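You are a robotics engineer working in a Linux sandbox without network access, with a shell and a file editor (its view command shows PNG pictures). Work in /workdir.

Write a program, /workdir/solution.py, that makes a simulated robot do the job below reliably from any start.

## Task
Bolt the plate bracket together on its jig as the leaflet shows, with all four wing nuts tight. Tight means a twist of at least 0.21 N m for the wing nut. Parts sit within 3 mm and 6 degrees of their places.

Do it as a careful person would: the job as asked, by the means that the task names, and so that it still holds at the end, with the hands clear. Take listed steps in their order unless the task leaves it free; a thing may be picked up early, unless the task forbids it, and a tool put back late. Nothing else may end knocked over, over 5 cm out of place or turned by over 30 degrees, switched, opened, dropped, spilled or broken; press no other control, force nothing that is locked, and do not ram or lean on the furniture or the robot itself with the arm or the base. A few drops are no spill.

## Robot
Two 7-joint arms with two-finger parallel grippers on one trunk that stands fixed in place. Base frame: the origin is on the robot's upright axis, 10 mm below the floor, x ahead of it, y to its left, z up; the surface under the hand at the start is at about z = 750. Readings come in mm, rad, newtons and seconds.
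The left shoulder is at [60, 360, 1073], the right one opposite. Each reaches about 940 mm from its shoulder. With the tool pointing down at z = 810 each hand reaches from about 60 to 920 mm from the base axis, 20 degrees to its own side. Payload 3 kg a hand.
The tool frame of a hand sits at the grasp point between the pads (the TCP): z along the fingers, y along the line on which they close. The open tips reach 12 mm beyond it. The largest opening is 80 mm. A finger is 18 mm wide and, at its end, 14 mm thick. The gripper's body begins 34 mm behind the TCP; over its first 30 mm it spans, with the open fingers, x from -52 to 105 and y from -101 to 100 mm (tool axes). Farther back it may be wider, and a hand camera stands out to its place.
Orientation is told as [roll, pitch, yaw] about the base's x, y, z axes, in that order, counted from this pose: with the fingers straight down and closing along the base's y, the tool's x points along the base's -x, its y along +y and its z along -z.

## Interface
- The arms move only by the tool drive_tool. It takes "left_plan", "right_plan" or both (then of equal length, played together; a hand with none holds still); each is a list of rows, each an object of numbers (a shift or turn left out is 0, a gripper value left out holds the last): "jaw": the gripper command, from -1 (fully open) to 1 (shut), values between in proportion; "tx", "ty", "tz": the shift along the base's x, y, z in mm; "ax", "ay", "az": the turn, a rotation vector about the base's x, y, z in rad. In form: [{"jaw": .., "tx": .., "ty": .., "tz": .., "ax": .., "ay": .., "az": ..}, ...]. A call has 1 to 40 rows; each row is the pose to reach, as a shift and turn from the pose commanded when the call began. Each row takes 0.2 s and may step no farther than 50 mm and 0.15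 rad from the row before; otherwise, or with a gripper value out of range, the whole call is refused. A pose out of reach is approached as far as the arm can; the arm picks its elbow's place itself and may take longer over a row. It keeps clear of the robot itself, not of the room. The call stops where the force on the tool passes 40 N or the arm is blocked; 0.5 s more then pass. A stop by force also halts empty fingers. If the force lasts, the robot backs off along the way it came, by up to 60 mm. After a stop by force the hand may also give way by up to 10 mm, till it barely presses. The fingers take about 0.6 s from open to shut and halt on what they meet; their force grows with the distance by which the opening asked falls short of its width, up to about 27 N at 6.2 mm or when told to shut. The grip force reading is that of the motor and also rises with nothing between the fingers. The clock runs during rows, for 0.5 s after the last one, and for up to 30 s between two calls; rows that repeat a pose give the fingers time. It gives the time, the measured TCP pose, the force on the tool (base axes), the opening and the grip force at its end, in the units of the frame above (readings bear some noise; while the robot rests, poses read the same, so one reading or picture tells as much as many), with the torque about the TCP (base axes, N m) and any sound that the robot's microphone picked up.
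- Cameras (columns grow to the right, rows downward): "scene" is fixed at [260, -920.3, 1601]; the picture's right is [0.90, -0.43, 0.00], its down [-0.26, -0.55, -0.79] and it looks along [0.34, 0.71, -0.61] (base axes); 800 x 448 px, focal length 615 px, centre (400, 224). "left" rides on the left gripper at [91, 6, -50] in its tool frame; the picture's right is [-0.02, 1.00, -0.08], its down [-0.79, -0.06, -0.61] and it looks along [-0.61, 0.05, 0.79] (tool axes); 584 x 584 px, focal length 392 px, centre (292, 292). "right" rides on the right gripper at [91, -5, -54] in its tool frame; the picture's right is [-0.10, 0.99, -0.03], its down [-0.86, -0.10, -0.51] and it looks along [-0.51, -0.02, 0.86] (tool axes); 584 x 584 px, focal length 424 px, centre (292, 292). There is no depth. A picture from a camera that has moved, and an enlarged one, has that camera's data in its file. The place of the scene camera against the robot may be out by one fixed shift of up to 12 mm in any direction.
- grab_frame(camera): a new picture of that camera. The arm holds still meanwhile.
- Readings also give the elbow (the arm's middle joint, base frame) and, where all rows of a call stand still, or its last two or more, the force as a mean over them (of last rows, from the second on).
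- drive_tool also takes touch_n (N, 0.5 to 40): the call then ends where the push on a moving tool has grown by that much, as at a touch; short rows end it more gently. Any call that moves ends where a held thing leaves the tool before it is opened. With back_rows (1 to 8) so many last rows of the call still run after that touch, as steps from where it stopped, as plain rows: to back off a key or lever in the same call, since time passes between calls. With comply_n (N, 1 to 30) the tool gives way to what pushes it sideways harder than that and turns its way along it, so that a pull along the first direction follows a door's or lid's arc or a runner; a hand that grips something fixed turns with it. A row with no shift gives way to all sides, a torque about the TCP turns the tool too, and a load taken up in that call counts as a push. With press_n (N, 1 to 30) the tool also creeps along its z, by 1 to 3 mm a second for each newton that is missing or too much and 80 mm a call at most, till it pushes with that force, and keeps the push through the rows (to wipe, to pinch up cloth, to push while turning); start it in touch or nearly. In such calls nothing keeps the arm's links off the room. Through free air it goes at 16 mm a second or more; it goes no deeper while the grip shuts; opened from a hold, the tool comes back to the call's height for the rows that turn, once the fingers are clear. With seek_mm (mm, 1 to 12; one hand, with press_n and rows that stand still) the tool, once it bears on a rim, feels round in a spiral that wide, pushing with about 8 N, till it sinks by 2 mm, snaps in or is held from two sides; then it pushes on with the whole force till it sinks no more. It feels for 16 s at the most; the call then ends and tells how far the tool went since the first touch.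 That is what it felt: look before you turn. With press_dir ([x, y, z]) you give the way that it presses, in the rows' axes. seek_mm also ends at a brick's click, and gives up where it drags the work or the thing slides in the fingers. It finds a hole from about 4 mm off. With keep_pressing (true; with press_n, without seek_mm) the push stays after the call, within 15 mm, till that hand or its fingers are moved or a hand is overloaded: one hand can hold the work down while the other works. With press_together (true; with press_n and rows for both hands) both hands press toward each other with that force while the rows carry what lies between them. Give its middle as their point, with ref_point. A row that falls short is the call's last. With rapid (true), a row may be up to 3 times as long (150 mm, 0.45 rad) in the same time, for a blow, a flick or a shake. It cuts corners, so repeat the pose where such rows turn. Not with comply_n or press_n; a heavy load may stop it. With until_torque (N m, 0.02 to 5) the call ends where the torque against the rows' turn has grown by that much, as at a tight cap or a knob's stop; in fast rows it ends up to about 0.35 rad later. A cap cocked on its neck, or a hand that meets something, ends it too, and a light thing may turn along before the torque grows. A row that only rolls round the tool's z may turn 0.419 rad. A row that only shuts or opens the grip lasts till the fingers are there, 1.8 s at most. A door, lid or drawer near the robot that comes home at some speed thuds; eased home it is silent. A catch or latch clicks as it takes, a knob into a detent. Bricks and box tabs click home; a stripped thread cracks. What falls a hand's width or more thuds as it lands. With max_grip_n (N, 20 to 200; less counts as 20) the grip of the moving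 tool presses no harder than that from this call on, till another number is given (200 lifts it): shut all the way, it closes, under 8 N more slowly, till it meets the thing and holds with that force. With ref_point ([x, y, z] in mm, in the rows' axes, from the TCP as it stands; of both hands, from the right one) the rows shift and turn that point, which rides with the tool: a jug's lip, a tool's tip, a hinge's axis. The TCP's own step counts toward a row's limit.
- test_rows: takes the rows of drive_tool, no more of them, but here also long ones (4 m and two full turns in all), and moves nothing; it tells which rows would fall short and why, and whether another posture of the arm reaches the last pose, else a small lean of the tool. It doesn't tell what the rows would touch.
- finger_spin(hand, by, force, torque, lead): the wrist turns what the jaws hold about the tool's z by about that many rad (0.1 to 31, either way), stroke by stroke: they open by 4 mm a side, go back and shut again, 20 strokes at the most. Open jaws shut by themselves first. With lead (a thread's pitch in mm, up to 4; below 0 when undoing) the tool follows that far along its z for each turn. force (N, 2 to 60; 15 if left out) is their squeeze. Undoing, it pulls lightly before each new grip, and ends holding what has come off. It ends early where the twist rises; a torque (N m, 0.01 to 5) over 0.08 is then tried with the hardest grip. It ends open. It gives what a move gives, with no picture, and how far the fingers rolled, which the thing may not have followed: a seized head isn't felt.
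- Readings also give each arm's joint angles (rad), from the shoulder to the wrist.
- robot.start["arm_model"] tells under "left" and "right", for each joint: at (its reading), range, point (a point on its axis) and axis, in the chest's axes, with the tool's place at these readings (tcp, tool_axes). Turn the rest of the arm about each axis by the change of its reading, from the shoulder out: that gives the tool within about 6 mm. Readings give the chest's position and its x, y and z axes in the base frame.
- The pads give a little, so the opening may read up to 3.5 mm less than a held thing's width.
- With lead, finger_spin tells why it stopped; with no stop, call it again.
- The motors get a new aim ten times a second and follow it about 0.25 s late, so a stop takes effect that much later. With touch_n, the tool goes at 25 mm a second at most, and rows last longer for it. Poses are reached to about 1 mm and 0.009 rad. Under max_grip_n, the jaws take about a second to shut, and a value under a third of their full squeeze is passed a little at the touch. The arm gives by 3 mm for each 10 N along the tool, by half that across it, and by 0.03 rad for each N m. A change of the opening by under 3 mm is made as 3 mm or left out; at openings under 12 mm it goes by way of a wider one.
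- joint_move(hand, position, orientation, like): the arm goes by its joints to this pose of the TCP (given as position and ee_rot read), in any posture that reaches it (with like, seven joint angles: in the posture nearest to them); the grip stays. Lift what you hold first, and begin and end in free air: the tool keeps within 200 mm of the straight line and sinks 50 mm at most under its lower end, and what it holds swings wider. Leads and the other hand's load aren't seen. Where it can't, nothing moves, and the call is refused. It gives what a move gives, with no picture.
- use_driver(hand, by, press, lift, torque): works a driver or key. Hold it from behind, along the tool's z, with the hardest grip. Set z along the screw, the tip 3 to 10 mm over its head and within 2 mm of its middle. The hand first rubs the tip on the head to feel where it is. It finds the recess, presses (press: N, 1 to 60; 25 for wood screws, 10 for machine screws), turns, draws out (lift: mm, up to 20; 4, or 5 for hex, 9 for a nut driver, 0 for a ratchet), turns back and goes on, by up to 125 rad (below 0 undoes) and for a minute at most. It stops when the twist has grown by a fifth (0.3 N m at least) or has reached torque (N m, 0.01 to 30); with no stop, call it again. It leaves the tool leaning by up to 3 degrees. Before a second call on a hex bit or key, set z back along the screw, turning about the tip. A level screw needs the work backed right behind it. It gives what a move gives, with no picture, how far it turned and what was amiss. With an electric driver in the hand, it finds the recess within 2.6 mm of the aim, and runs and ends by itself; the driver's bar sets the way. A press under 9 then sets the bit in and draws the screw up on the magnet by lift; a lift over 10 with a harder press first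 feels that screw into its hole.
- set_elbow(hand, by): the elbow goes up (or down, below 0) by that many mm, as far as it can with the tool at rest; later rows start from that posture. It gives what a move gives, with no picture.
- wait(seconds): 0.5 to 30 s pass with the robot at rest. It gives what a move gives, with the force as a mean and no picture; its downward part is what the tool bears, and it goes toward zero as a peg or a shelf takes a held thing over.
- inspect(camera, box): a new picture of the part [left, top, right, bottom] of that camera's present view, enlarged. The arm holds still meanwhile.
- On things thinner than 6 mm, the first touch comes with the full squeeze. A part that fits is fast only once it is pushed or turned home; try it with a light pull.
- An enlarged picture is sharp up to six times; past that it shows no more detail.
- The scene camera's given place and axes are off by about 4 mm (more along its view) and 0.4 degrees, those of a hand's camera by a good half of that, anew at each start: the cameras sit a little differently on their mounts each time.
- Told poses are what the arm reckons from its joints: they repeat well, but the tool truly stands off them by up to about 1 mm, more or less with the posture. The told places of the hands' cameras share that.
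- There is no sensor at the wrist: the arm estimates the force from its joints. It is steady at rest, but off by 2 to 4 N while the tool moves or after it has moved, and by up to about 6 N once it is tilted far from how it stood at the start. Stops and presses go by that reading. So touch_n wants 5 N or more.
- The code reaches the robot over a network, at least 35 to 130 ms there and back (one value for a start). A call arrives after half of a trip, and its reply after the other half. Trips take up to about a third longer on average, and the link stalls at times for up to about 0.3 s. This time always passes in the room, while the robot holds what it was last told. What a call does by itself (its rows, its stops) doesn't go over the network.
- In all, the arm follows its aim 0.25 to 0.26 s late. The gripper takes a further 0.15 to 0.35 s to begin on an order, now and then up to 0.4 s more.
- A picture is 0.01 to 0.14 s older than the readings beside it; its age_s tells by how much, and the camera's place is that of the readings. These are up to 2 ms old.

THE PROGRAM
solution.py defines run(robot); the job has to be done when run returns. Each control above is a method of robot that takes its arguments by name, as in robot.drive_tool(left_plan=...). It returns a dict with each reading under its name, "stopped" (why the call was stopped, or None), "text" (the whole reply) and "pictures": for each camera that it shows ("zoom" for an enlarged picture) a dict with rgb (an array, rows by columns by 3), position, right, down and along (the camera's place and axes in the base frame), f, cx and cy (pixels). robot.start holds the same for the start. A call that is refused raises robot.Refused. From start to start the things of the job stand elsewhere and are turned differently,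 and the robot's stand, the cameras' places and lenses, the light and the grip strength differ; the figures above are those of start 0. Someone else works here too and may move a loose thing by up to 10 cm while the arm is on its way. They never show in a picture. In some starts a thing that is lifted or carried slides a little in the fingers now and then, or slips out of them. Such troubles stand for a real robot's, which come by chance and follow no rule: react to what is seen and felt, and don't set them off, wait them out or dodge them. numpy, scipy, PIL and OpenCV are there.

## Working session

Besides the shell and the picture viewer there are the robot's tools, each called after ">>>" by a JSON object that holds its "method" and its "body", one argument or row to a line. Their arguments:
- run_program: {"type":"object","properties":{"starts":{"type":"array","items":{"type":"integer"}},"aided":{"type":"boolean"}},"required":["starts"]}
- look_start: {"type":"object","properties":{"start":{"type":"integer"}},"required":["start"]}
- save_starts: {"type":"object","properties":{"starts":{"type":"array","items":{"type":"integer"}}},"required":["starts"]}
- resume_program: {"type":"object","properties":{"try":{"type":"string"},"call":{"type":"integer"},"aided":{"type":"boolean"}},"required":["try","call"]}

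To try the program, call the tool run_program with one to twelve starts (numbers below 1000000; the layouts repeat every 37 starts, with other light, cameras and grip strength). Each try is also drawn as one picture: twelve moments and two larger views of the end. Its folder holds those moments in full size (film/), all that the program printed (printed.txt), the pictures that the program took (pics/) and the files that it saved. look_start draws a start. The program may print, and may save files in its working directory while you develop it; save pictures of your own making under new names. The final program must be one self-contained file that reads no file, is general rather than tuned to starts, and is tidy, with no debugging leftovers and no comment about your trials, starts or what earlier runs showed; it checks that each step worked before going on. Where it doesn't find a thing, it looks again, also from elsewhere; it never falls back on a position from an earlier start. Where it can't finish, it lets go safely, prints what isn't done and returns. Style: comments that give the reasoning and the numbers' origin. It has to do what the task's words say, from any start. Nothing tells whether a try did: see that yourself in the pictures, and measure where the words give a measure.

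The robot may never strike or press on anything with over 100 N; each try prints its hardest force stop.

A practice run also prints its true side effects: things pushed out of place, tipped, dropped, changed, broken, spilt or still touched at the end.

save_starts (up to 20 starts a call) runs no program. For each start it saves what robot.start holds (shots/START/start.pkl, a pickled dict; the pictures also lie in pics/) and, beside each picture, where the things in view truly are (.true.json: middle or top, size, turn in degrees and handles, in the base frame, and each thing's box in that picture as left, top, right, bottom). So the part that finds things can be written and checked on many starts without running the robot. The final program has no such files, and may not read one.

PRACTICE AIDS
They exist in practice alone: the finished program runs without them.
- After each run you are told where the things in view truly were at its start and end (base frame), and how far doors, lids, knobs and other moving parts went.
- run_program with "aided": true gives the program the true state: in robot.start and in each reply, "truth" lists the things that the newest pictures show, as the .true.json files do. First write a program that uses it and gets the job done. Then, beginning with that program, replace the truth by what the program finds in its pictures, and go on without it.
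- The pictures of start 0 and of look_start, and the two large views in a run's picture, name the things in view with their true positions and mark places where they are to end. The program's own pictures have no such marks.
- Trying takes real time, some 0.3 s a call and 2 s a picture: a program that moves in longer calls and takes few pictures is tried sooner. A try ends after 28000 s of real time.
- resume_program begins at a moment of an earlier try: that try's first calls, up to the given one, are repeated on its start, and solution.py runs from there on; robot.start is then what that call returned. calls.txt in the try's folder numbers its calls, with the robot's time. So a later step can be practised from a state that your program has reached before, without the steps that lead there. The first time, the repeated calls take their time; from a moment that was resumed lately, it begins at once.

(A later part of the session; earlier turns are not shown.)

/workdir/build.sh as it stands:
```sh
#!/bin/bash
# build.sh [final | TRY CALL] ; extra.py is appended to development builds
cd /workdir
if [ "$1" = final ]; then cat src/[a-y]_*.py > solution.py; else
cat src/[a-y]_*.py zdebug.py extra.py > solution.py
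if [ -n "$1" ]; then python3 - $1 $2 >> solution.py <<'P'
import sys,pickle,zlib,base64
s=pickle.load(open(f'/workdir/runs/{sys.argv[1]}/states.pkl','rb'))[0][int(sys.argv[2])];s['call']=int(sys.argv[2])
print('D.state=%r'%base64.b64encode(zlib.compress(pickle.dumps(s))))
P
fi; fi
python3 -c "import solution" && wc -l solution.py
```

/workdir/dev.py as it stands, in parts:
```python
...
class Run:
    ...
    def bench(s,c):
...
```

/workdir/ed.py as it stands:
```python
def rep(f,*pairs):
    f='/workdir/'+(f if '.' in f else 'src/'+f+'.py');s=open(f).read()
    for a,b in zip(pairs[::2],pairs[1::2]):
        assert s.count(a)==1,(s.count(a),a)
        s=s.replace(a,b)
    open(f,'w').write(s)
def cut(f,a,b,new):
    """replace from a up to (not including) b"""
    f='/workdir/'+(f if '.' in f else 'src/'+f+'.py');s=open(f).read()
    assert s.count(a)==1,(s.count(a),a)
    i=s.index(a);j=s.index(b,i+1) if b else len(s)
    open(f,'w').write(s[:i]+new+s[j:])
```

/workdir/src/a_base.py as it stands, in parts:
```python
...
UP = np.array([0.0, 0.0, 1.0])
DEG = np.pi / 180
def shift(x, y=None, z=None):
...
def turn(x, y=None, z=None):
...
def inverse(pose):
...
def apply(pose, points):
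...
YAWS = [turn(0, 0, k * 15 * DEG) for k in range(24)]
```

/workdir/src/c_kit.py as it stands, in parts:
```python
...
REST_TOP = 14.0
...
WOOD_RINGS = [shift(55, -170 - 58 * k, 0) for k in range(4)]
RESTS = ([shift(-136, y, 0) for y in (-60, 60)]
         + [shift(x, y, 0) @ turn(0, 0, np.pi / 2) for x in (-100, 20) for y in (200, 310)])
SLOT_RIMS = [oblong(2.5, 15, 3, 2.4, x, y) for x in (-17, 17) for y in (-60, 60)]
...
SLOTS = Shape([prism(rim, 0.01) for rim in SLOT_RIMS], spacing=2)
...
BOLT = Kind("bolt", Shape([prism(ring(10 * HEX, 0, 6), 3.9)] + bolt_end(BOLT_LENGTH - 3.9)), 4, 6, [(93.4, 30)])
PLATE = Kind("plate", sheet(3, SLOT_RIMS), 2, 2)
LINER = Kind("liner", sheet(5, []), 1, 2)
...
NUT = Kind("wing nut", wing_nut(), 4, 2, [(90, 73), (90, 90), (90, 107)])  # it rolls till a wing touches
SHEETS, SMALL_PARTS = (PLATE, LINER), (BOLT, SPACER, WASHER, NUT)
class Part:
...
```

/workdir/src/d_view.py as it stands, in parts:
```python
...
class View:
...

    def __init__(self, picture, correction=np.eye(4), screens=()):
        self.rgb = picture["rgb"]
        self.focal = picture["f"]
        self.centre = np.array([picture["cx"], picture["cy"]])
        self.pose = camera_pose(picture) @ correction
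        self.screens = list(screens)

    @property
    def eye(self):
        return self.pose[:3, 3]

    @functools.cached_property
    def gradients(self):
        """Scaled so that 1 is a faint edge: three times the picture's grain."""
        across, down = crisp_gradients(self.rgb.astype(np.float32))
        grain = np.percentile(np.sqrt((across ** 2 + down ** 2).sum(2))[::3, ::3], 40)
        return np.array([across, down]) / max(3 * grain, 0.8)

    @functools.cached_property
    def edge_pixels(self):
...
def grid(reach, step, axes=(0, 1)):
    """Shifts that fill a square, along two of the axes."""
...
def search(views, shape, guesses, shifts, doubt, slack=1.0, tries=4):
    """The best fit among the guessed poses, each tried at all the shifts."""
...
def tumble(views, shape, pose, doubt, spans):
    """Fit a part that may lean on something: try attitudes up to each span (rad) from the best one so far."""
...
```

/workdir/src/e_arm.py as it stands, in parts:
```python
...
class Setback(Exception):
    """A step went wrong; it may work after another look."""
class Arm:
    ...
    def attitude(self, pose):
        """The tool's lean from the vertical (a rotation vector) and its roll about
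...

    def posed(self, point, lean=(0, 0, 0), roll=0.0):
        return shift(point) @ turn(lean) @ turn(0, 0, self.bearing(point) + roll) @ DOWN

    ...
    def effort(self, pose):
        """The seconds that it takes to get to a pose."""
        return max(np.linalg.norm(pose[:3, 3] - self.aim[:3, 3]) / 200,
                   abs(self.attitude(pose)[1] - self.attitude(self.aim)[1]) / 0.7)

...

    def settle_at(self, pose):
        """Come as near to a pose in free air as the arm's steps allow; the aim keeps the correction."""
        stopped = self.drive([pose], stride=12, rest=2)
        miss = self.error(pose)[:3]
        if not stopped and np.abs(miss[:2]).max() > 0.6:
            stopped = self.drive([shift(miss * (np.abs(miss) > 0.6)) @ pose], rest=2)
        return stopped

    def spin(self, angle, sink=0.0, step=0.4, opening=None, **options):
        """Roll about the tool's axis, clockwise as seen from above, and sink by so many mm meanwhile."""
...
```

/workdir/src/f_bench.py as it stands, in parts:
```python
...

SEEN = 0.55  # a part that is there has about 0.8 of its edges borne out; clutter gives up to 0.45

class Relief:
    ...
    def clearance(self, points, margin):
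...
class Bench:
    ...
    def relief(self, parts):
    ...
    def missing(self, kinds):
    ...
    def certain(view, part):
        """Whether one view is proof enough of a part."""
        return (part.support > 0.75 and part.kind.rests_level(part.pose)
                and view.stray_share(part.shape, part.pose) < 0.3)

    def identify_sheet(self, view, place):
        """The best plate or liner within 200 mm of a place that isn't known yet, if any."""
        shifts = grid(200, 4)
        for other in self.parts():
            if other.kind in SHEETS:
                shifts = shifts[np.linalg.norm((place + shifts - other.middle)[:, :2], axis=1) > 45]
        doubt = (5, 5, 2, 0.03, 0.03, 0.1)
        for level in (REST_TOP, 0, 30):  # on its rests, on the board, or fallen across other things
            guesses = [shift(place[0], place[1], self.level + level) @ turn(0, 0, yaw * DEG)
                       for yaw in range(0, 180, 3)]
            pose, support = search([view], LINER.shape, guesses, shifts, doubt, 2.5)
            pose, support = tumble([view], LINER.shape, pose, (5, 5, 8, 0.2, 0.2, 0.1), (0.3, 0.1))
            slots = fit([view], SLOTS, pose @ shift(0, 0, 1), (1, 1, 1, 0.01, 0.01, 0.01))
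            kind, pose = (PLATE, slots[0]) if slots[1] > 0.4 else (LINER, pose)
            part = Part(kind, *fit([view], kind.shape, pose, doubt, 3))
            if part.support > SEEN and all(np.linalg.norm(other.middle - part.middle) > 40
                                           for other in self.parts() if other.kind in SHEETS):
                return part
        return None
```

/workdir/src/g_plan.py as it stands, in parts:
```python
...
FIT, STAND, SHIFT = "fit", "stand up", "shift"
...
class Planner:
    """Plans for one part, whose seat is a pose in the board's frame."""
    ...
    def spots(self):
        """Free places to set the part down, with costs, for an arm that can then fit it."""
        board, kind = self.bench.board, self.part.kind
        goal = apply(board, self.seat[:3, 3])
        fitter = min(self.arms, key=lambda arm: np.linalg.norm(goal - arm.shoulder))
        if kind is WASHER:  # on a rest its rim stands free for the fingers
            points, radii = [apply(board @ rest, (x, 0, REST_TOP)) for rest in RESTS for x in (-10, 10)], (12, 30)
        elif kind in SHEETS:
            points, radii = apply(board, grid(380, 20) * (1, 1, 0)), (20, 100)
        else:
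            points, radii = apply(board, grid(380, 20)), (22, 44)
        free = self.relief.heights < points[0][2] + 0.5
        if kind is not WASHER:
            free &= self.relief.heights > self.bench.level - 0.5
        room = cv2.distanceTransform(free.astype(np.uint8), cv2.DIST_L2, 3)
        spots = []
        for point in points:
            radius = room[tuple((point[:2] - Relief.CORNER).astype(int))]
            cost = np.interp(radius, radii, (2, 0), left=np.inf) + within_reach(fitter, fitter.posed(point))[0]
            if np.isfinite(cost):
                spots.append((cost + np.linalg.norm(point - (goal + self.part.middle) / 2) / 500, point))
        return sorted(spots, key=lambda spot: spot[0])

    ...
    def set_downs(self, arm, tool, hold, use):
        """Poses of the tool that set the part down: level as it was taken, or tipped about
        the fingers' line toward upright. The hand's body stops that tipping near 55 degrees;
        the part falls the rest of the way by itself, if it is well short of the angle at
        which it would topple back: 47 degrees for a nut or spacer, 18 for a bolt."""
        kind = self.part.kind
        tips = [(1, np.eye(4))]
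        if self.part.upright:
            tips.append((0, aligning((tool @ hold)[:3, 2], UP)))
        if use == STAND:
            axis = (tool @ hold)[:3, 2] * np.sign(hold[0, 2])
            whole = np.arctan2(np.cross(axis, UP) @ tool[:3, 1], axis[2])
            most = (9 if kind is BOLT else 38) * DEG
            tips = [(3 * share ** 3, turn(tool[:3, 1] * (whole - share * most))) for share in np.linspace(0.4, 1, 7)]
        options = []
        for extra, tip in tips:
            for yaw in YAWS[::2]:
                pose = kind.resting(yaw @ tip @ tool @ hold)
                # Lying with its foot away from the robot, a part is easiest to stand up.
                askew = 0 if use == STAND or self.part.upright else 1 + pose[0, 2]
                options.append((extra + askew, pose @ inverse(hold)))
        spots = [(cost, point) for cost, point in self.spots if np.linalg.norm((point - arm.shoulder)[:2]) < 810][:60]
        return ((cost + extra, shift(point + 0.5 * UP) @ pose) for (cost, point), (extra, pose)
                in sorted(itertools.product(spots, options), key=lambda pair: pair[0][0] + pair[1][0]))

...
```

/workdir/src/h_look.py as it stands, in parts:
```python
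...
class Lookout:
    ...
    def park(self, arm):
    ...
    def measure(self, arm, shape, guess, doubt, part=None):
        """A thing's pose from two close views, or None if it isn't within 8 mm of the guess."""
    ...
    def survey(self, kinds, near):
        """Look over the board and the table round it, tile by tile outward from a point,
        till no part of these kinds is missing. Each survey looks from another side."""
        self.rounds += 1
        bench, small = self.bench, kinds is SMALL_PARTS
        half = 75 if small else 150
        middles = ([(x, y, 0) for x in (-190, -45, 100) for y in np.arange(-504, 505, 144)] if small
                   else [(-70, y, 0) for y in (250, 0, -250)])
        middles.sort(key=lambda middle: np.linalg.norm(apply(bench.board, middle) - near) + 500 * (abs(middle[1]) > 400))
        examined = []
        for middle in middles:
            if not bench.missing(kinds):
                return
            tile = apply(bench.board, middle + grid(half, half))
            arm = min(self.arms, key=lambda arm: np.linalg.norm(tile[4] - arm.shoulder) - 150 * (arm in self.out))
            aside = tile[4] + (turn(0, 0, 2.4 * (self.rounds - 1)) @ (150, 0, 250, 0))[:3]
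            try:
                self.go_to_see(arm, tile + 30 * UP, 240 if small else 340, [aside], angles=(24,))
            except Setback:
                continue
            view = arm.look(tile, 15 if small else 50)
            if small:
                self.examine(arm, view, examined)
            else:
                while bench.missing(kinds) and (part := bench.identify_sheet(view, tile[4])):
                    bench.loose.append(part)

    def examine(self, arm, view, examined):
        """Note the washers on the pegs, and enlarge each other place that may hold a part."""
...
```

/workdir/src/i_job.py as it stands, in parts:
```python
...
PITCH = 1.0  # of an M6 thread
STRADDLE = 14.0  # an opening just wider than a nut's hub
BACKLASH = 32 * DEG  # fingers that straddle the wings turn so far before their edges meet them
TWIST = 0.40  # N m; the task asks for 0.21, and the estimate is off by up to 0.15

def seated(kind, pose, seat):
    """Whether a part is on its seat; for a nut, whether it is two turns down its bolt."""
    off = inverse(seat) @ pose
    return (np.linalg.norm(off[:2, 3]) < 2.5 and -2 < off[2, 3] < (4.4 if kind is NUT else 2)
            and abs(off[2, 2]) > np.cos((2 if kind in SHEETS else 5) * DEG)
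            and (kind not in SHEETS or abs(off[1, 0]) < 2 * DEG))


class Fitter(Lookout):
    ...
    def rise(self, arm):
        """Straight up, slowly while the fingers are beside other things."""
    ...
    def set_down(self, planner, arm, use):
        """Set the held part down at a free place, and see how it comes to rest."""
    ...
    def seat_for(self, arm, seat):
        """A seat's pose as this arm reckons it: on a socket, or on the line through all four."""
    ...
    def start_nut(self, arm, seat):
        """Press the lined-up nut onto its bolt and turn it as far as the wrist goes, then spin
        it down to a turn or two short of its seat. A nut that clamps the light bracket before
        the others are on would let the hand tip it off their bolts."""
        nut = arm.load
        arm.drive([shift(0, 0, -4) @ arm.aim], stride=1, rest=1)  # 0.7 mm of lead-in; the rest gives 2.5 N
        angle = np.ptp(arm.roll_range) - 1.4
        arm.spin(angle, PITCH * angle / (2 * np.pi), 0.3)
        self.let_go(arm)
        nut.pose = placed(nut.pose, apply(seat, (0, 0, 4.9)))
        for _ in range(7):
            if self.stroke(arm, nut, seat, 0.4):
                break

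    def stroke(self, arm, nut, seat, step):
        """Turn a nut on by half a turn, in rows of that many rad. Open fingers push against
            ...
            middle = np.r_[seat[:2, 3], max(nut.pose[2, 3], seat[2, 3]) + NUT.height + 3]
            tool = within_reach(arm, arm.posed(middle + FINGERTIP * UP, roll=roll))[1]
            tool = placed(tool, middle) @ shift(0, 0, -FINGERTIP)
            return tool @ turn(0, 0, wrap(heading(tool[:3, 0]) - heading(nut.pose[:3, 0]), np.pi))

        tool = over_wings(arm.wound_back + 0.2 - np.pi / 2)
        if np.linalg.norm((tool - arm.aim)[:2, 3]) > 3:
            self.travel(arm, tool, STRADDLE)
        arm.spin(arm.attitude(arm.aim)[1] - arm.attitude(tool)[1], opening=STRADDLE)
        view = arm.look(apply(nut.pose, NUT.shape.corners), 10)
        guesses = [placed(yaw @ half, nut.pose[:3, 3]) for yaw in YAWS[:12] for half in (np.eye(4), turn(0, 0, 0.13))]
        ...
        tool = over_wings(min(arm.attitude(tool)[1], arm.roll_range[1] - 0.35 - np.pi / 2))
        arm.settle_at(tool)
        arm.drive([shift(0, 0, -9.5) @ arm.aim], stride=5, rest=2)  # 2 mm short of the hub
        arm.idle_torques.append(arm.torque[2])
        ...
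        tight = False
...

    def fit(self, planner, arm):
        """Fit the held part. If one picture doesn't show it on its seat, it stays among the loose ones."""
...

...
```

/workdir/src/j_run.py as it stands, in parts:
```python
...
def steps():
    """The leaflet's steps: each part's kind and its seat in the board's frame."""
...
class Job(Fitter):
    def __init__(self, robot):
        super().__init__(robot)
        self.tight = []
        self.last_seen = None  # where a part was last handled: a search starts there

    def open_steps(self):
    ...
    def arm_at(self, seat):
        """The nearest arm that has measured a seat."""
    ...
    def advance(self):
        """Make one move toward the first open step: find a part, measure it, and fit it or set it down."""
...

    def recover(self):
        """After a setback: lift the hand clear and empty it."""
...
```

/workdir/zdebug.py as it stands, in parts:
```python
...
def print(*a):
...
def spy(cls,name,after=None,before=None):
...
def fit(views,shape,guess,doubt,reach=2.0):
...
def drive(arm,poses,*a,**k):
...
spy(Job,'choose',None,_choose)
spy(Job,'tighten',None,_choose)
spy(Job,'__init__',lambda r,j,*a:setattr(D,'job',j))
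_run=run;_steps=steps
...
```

```bash
cd /workdir && echo 'D.stop=lambda j,k,s: D.sim>3600' > extra.py && cat > e8.py <<'E'
from ed import *
rep('c_kit','''RESTS = ([shift(-136, y, 0) for y in (-60, 60)]
         + [shift(x, y, 0) @ turn(0, 0, np.pi / 2) for x in (-100, 20) for y in (200, 310)])''',
'''CRADLES = [shift(-136, 0, REST_TOP)] + [shift(-40, y, REST_TOP) @ turn(0, 0, np.pi / 2) for y in (200, 310)]
RESTS = [cradle @ shift(0, y, -REST_TOP) for cradle in CRADLES for y in (-60, 60)]  # two bear each sheet''')
rep('g_plan','''        elif kind in SHEETS:
            points, radii = apply(board, grid(380, 20) * (1, 1, 0)), (20, 100)
''','','''        kind = self.part.kind
        tips = [(1, np.eye(4))]''','''        kind = self.part.kind
        if kind in SHEETS:
            poses = [self.bench.board @ cradle @ yaw for cradle in CRADLES for yaw in YAWS[::12]]
            return [(0, shift(0.5 * UP) @ pose @ inverse(hold)) for pose in poses
                    if self.relief.clearance(apply(pose, grid(100, 5) * (0.25, 1, 1)), 6) > -1]
        tips = [(1, np.eye(4))]''')
rep('e_arm','''    def settle_at(self, pose):''','''    def settle_at(self, pose, via=()):''','stopped = self.drive([pose], stride=12, rest=2)','stopped = self.drive([*via, pose], stride=12, rest=2)')
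rep('i_job','BACKLASH = 32 * DEG','BACKLASH = 26 * DEG','TWIST = 0.40  # N m; the task asks for 0.21, and the estimate is off by up to 0.15','TWIST = 0.45  # N m; the task asks for 0.21, and the estimate is off by up to 0.2',
'''    """Whether a part is on its seat; for a nut, whether it is two turns down its bolt."""''','''    """Whether a part is on its seat; a nut may be anywhere on its bolt's end."""''','(4.4 if kind is NUT else 2)','(7 if kind is NUT else 2)',
'if self.stroke(arm, nut, seat, 0.4):','if self.stroke(arm, nut, seat, 0.4):')
cut('i_job','''        arm.settle_at(tool)
        arm.drive([shift(0, 0, -9.5)''','    def fit(self, planner, arm)','''        if stopped := arm.settle_at(shift(0, 0, -9.5) @ tool, [tool, shift(0, 0, -4) @ tool]):  # 2 mm short of the hub
            raise Setback(f"the {arm.side} arm was stopped beside a wing nut: {stopped}")
        before = arm.roll
        tight = self.wrench(arm, max(before - np.pi - BACKLASH, arm.roll_range[0] + 0.4), step)
        turned = max(0, before - arm.roll - BACKLASH)
        nut.pose = shift(0, 0, -PITCH * turned / (2 * np.pi)) @ nut.pose @ turn(0, 0, -turned)
        eased = arm.aim @ turn(0, 0, -0.27)
        if arm.drive([eased, shift(0, 0, 10) @ eased], STRADDLE + 6, stride=5):  # the call ends as the wings come free
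            arm.drive([shift(0, 0, 10) @ eased], STRADDLE + 6, stride=5)
        return tight

    @staticmethod
    def wrench(arm, end, step):
        """Roll on to an end, or till the nut bears the twist with the arm at rest. The twist grows
        by only 0.004 N m a degree, and it dips as the jaws give and close again: so go on in steps."""
        arm.idle_torques.append(arm.torque[2])
        arm.spin(arm.roll - end, 0, step, until_torque=TWIST)
        while not (tight := arm.torque[2] - np.mean(arm.idle_torques) > TWIST) and arm.roll > end + 0.05:
            before = arm.roll
            if (stopped := arm.spin(0.1)) and arm.roll > before - 0.01:
                raise Setback(f"the {arm.side} arm was stopped turning a wing nut: {stopped}")
        return tight

''')
rep('i_job','arm.spin(arm.attitude(arm.aim)[1] - arm.attitude(tool)[1], opening=STRADDLE)','arm.spin(arm.roll - arm.attitude(tool)[1], opening=STRADDLE)')
rep('e_arm','''    def posed(self''','''    @property
    def roll(self):
        return self.attitude(self.aim)[1]

    def posed(self''','''        return max(np.linalg.norm(pose[:3, 3] - self.aim[:3, 3]) / 200,
                   abs(self.attitude(pose)[1] - self.attitude(self.aim)[1]) / 0.7)''','''        return max(np.linalg.norm(pose[:3, 3] - self.aim[:3, 3]) / 200, abs(self.attitude(pose)[1] - self.roll) / 0.7)''')
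# sheets
cut('f_bench','        doubt = (5, 5, 2, 0.03, 0.03, 0.1)\n        for level',None,'''        doubt, found = (5, 5, 2, 0.03, 0.03, 0.1), []
        for level in (REST_TOP, 0, 30):  # on its rests, on the board, or fallen across other things
            guesses = [shift(place[0], place[1], self.level + level) @ turn(0, 0, yaw * DEG)
                       for yaw in range(0, 180, 3)]
            pose, support = search([view], LINER.shape, guesses, shifts, doubt, 2.5)
            pose, support = tumble([view], LINER.shape, pose, (5, 5, 8, 0.2, 0.2, 0.1), (0.3, 0.1))
            slots = fit([view], SLOTS, pose @ shift(0, 0, 1), (1, 1, 1, 0.01, 0.01, 0.01))
            kind, pose = (PLATE, slots[0]) if slots[1] > 0.4 else (LINER, pose)
            part = Part(kind, *fit([view], kind.shape, pose, doubt, 3))
            if part.support > SEEN and all(np.linalg.norm(other.middle - part.middle) > 40
                                           for other in self.loose if other.kind in SHEETS):
                found.append(part)
                if part.support > SURE:
                    break
        return max(found, key=lambda part: part.support, default=None)


''')
rep('f_bench','''SEEN = 0.55  # a part that is there has about 0.8 of its edges borne out; clutter gives up to 0.45''',
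'''# A part that is there has about 0.85 of its edges borne out. Clutter seldom gives more
# than 0.45, but long straight edges can bear out up to 0.75 of a sheet that isn't there.
SEEN = 0.55
SURE = 0.78''','part.support > 0.75 and part.kind.rests_level','part.support > SURE and part.kind.rests_level')
rep('h_look','''        examined = []
        for middle in middles:''','''        examined, doubtful = [], []
        for middle in middles:''','''                    bench.loose.append(part)

    def examine''','''                    if part.support < SURE:
                        doubtful.append(part)
                        break
                    bench.loose.append(part)
        for kind in bench.missing(kinds):  # the close look before it is taken will tell
            bench.loose += sorted((part for part in doubtful if part.kind is kind), key=lambda part: -part.support)[:1]

    def examine''')
cut('j_run','    def recover(self):',None,'''    def empty_hands(self):
        """After a setback: lift the hand clear and set down what it holds."""
        for arm in list(self.out):
            part = arm.load
            if part and arm.width < 1:
                part.pose, arm.load = arm.pose @ arm.hold, None
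                self.last_seen = part.middle
                self.bench.loose.remove(part)
            self.rise(arm)
            if arm.load:
                self.set_down(Planner(self.bench, self.arms, part, self.open_steps()[0][1]), arm, SHIFT)

    def check_stack(self):
        """See that what can be knocked off the jig is still in place: the bolts till a plate is
        on them, then the top sheet and the nuts. What has come off counts as loose again."""
        fitted = self.bench.fitted
        top = [part for part in fitted if part.kind in SHEETS][-1:]
        for part in top + [part for part in fitted if part.kind is (NUT if top else BOLT)]:
            arm = self.arm_at(part.seat)
            doubt = (3, 3, 2, 0.05, 0.05, {NUT: 1.2, BOLT: 0.2}.get(part.kind, 0.03))
            pose = self.measure(arm, part.shape, part.pose, doubt, part)
            if pose is not None and seated(part.kind, pose, self.seat_for(arm, part.seat)):
                part.pose = pose
            elif part in top:
                raise Setback(f"the {part.kind.name} doesn't lie level on the jig")
            else:
                fitted.remove(part)
                self.last_seen = part.middle

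    def slack_nuts(self):
        return [part for part in self.bench.fitted if part.kind is NUT and part not in self.tight]

    def tighten(self):
        """Tighten the next nut, from the middle outward. From its bolt's tip that takes six turns."""
        nut = min(self.slack_nuts(), key=lambda part: abs(part.seat[1, 3]))
        arm = self.arm_at(nut.seat)
        for _ in range(16):
            if self.stroke(arm, nut, self.seat_for(arm, nut.seat), 0.3):
                self.tight.append(nut)
                return
        raise Setback("a wing nut doesn't come tight")

    def work_left(self):
        return len(self.open_steps()) + NUT.count - sum(nut in self.bench.fitted for nut in self.tight)

    def persist(self, action, tries, done=lambda: True):
        """Repeat an action till it is done, recovering from its setbacks."""
        troubled = near_jig = False
        for _ in range(tries):
            try:
                if troubled:
                    self.empty_hands()
                if near_jig:
                    self.check_stack()
                troubled = near_jig = False
                action()
                if done():
                    return
            except self.troubles as trouble:
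                print(f"Trying again: {trouble}.")
                troubled = True
                near_jig |= any(np.linalg.norm((arm.pose - self.bench.board)[:2, 3]) < 100 for arm in self.out)
        raise Setback("too many tries have failed")

    def work(self):
        self.persist(self.find_bench, 3)
        for _ in range(3):
            while left := self.work_left():
                self.persist(lambda: self.advance() if self.open_steps() else self.tighten(), 14,
                             lambda: self.work_left() < left)
            self.persist(self.check_stack, 3)
            if not self.work_left():
                return
        raise Setback("the wing nuts don't stay on")

    def withdraw(self):
        self.empty_hands()
        for arm in list(self.out):
            self.park(arm)


def run(robot):
    job = Job(robot)
    try:
        job.work()
        print("The bracket is bolted together, with all four wing nuts tight.")
    except Setback as setback:
        unfitted = collections.Counter(kind.name for kind, _ in job.open_steps())
        print(f"Not finished: {setback}. Parts still to fit: {dict(unfitted)}. Wing nuts tight: {len(job.tight)} of 4.")
    for _ in range(3):
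        with contextlib.suppress(*job.troubles):
            job.withdraw()
            break
''')
rep('j_run','''        self.tight = []
''','''        self.troubles = (Setback, robot.Refused)
        self.tight = []
''')
rep('zdebug.py',"spy(Job,'tighten',None,_choose)","spy(Job,'tighten',None,_choose)\nspy(Job,'check_stack',None,lambda *a:'')")
E
python3 e8.py && ./build.sh
```

```text
1860 solution.py
```

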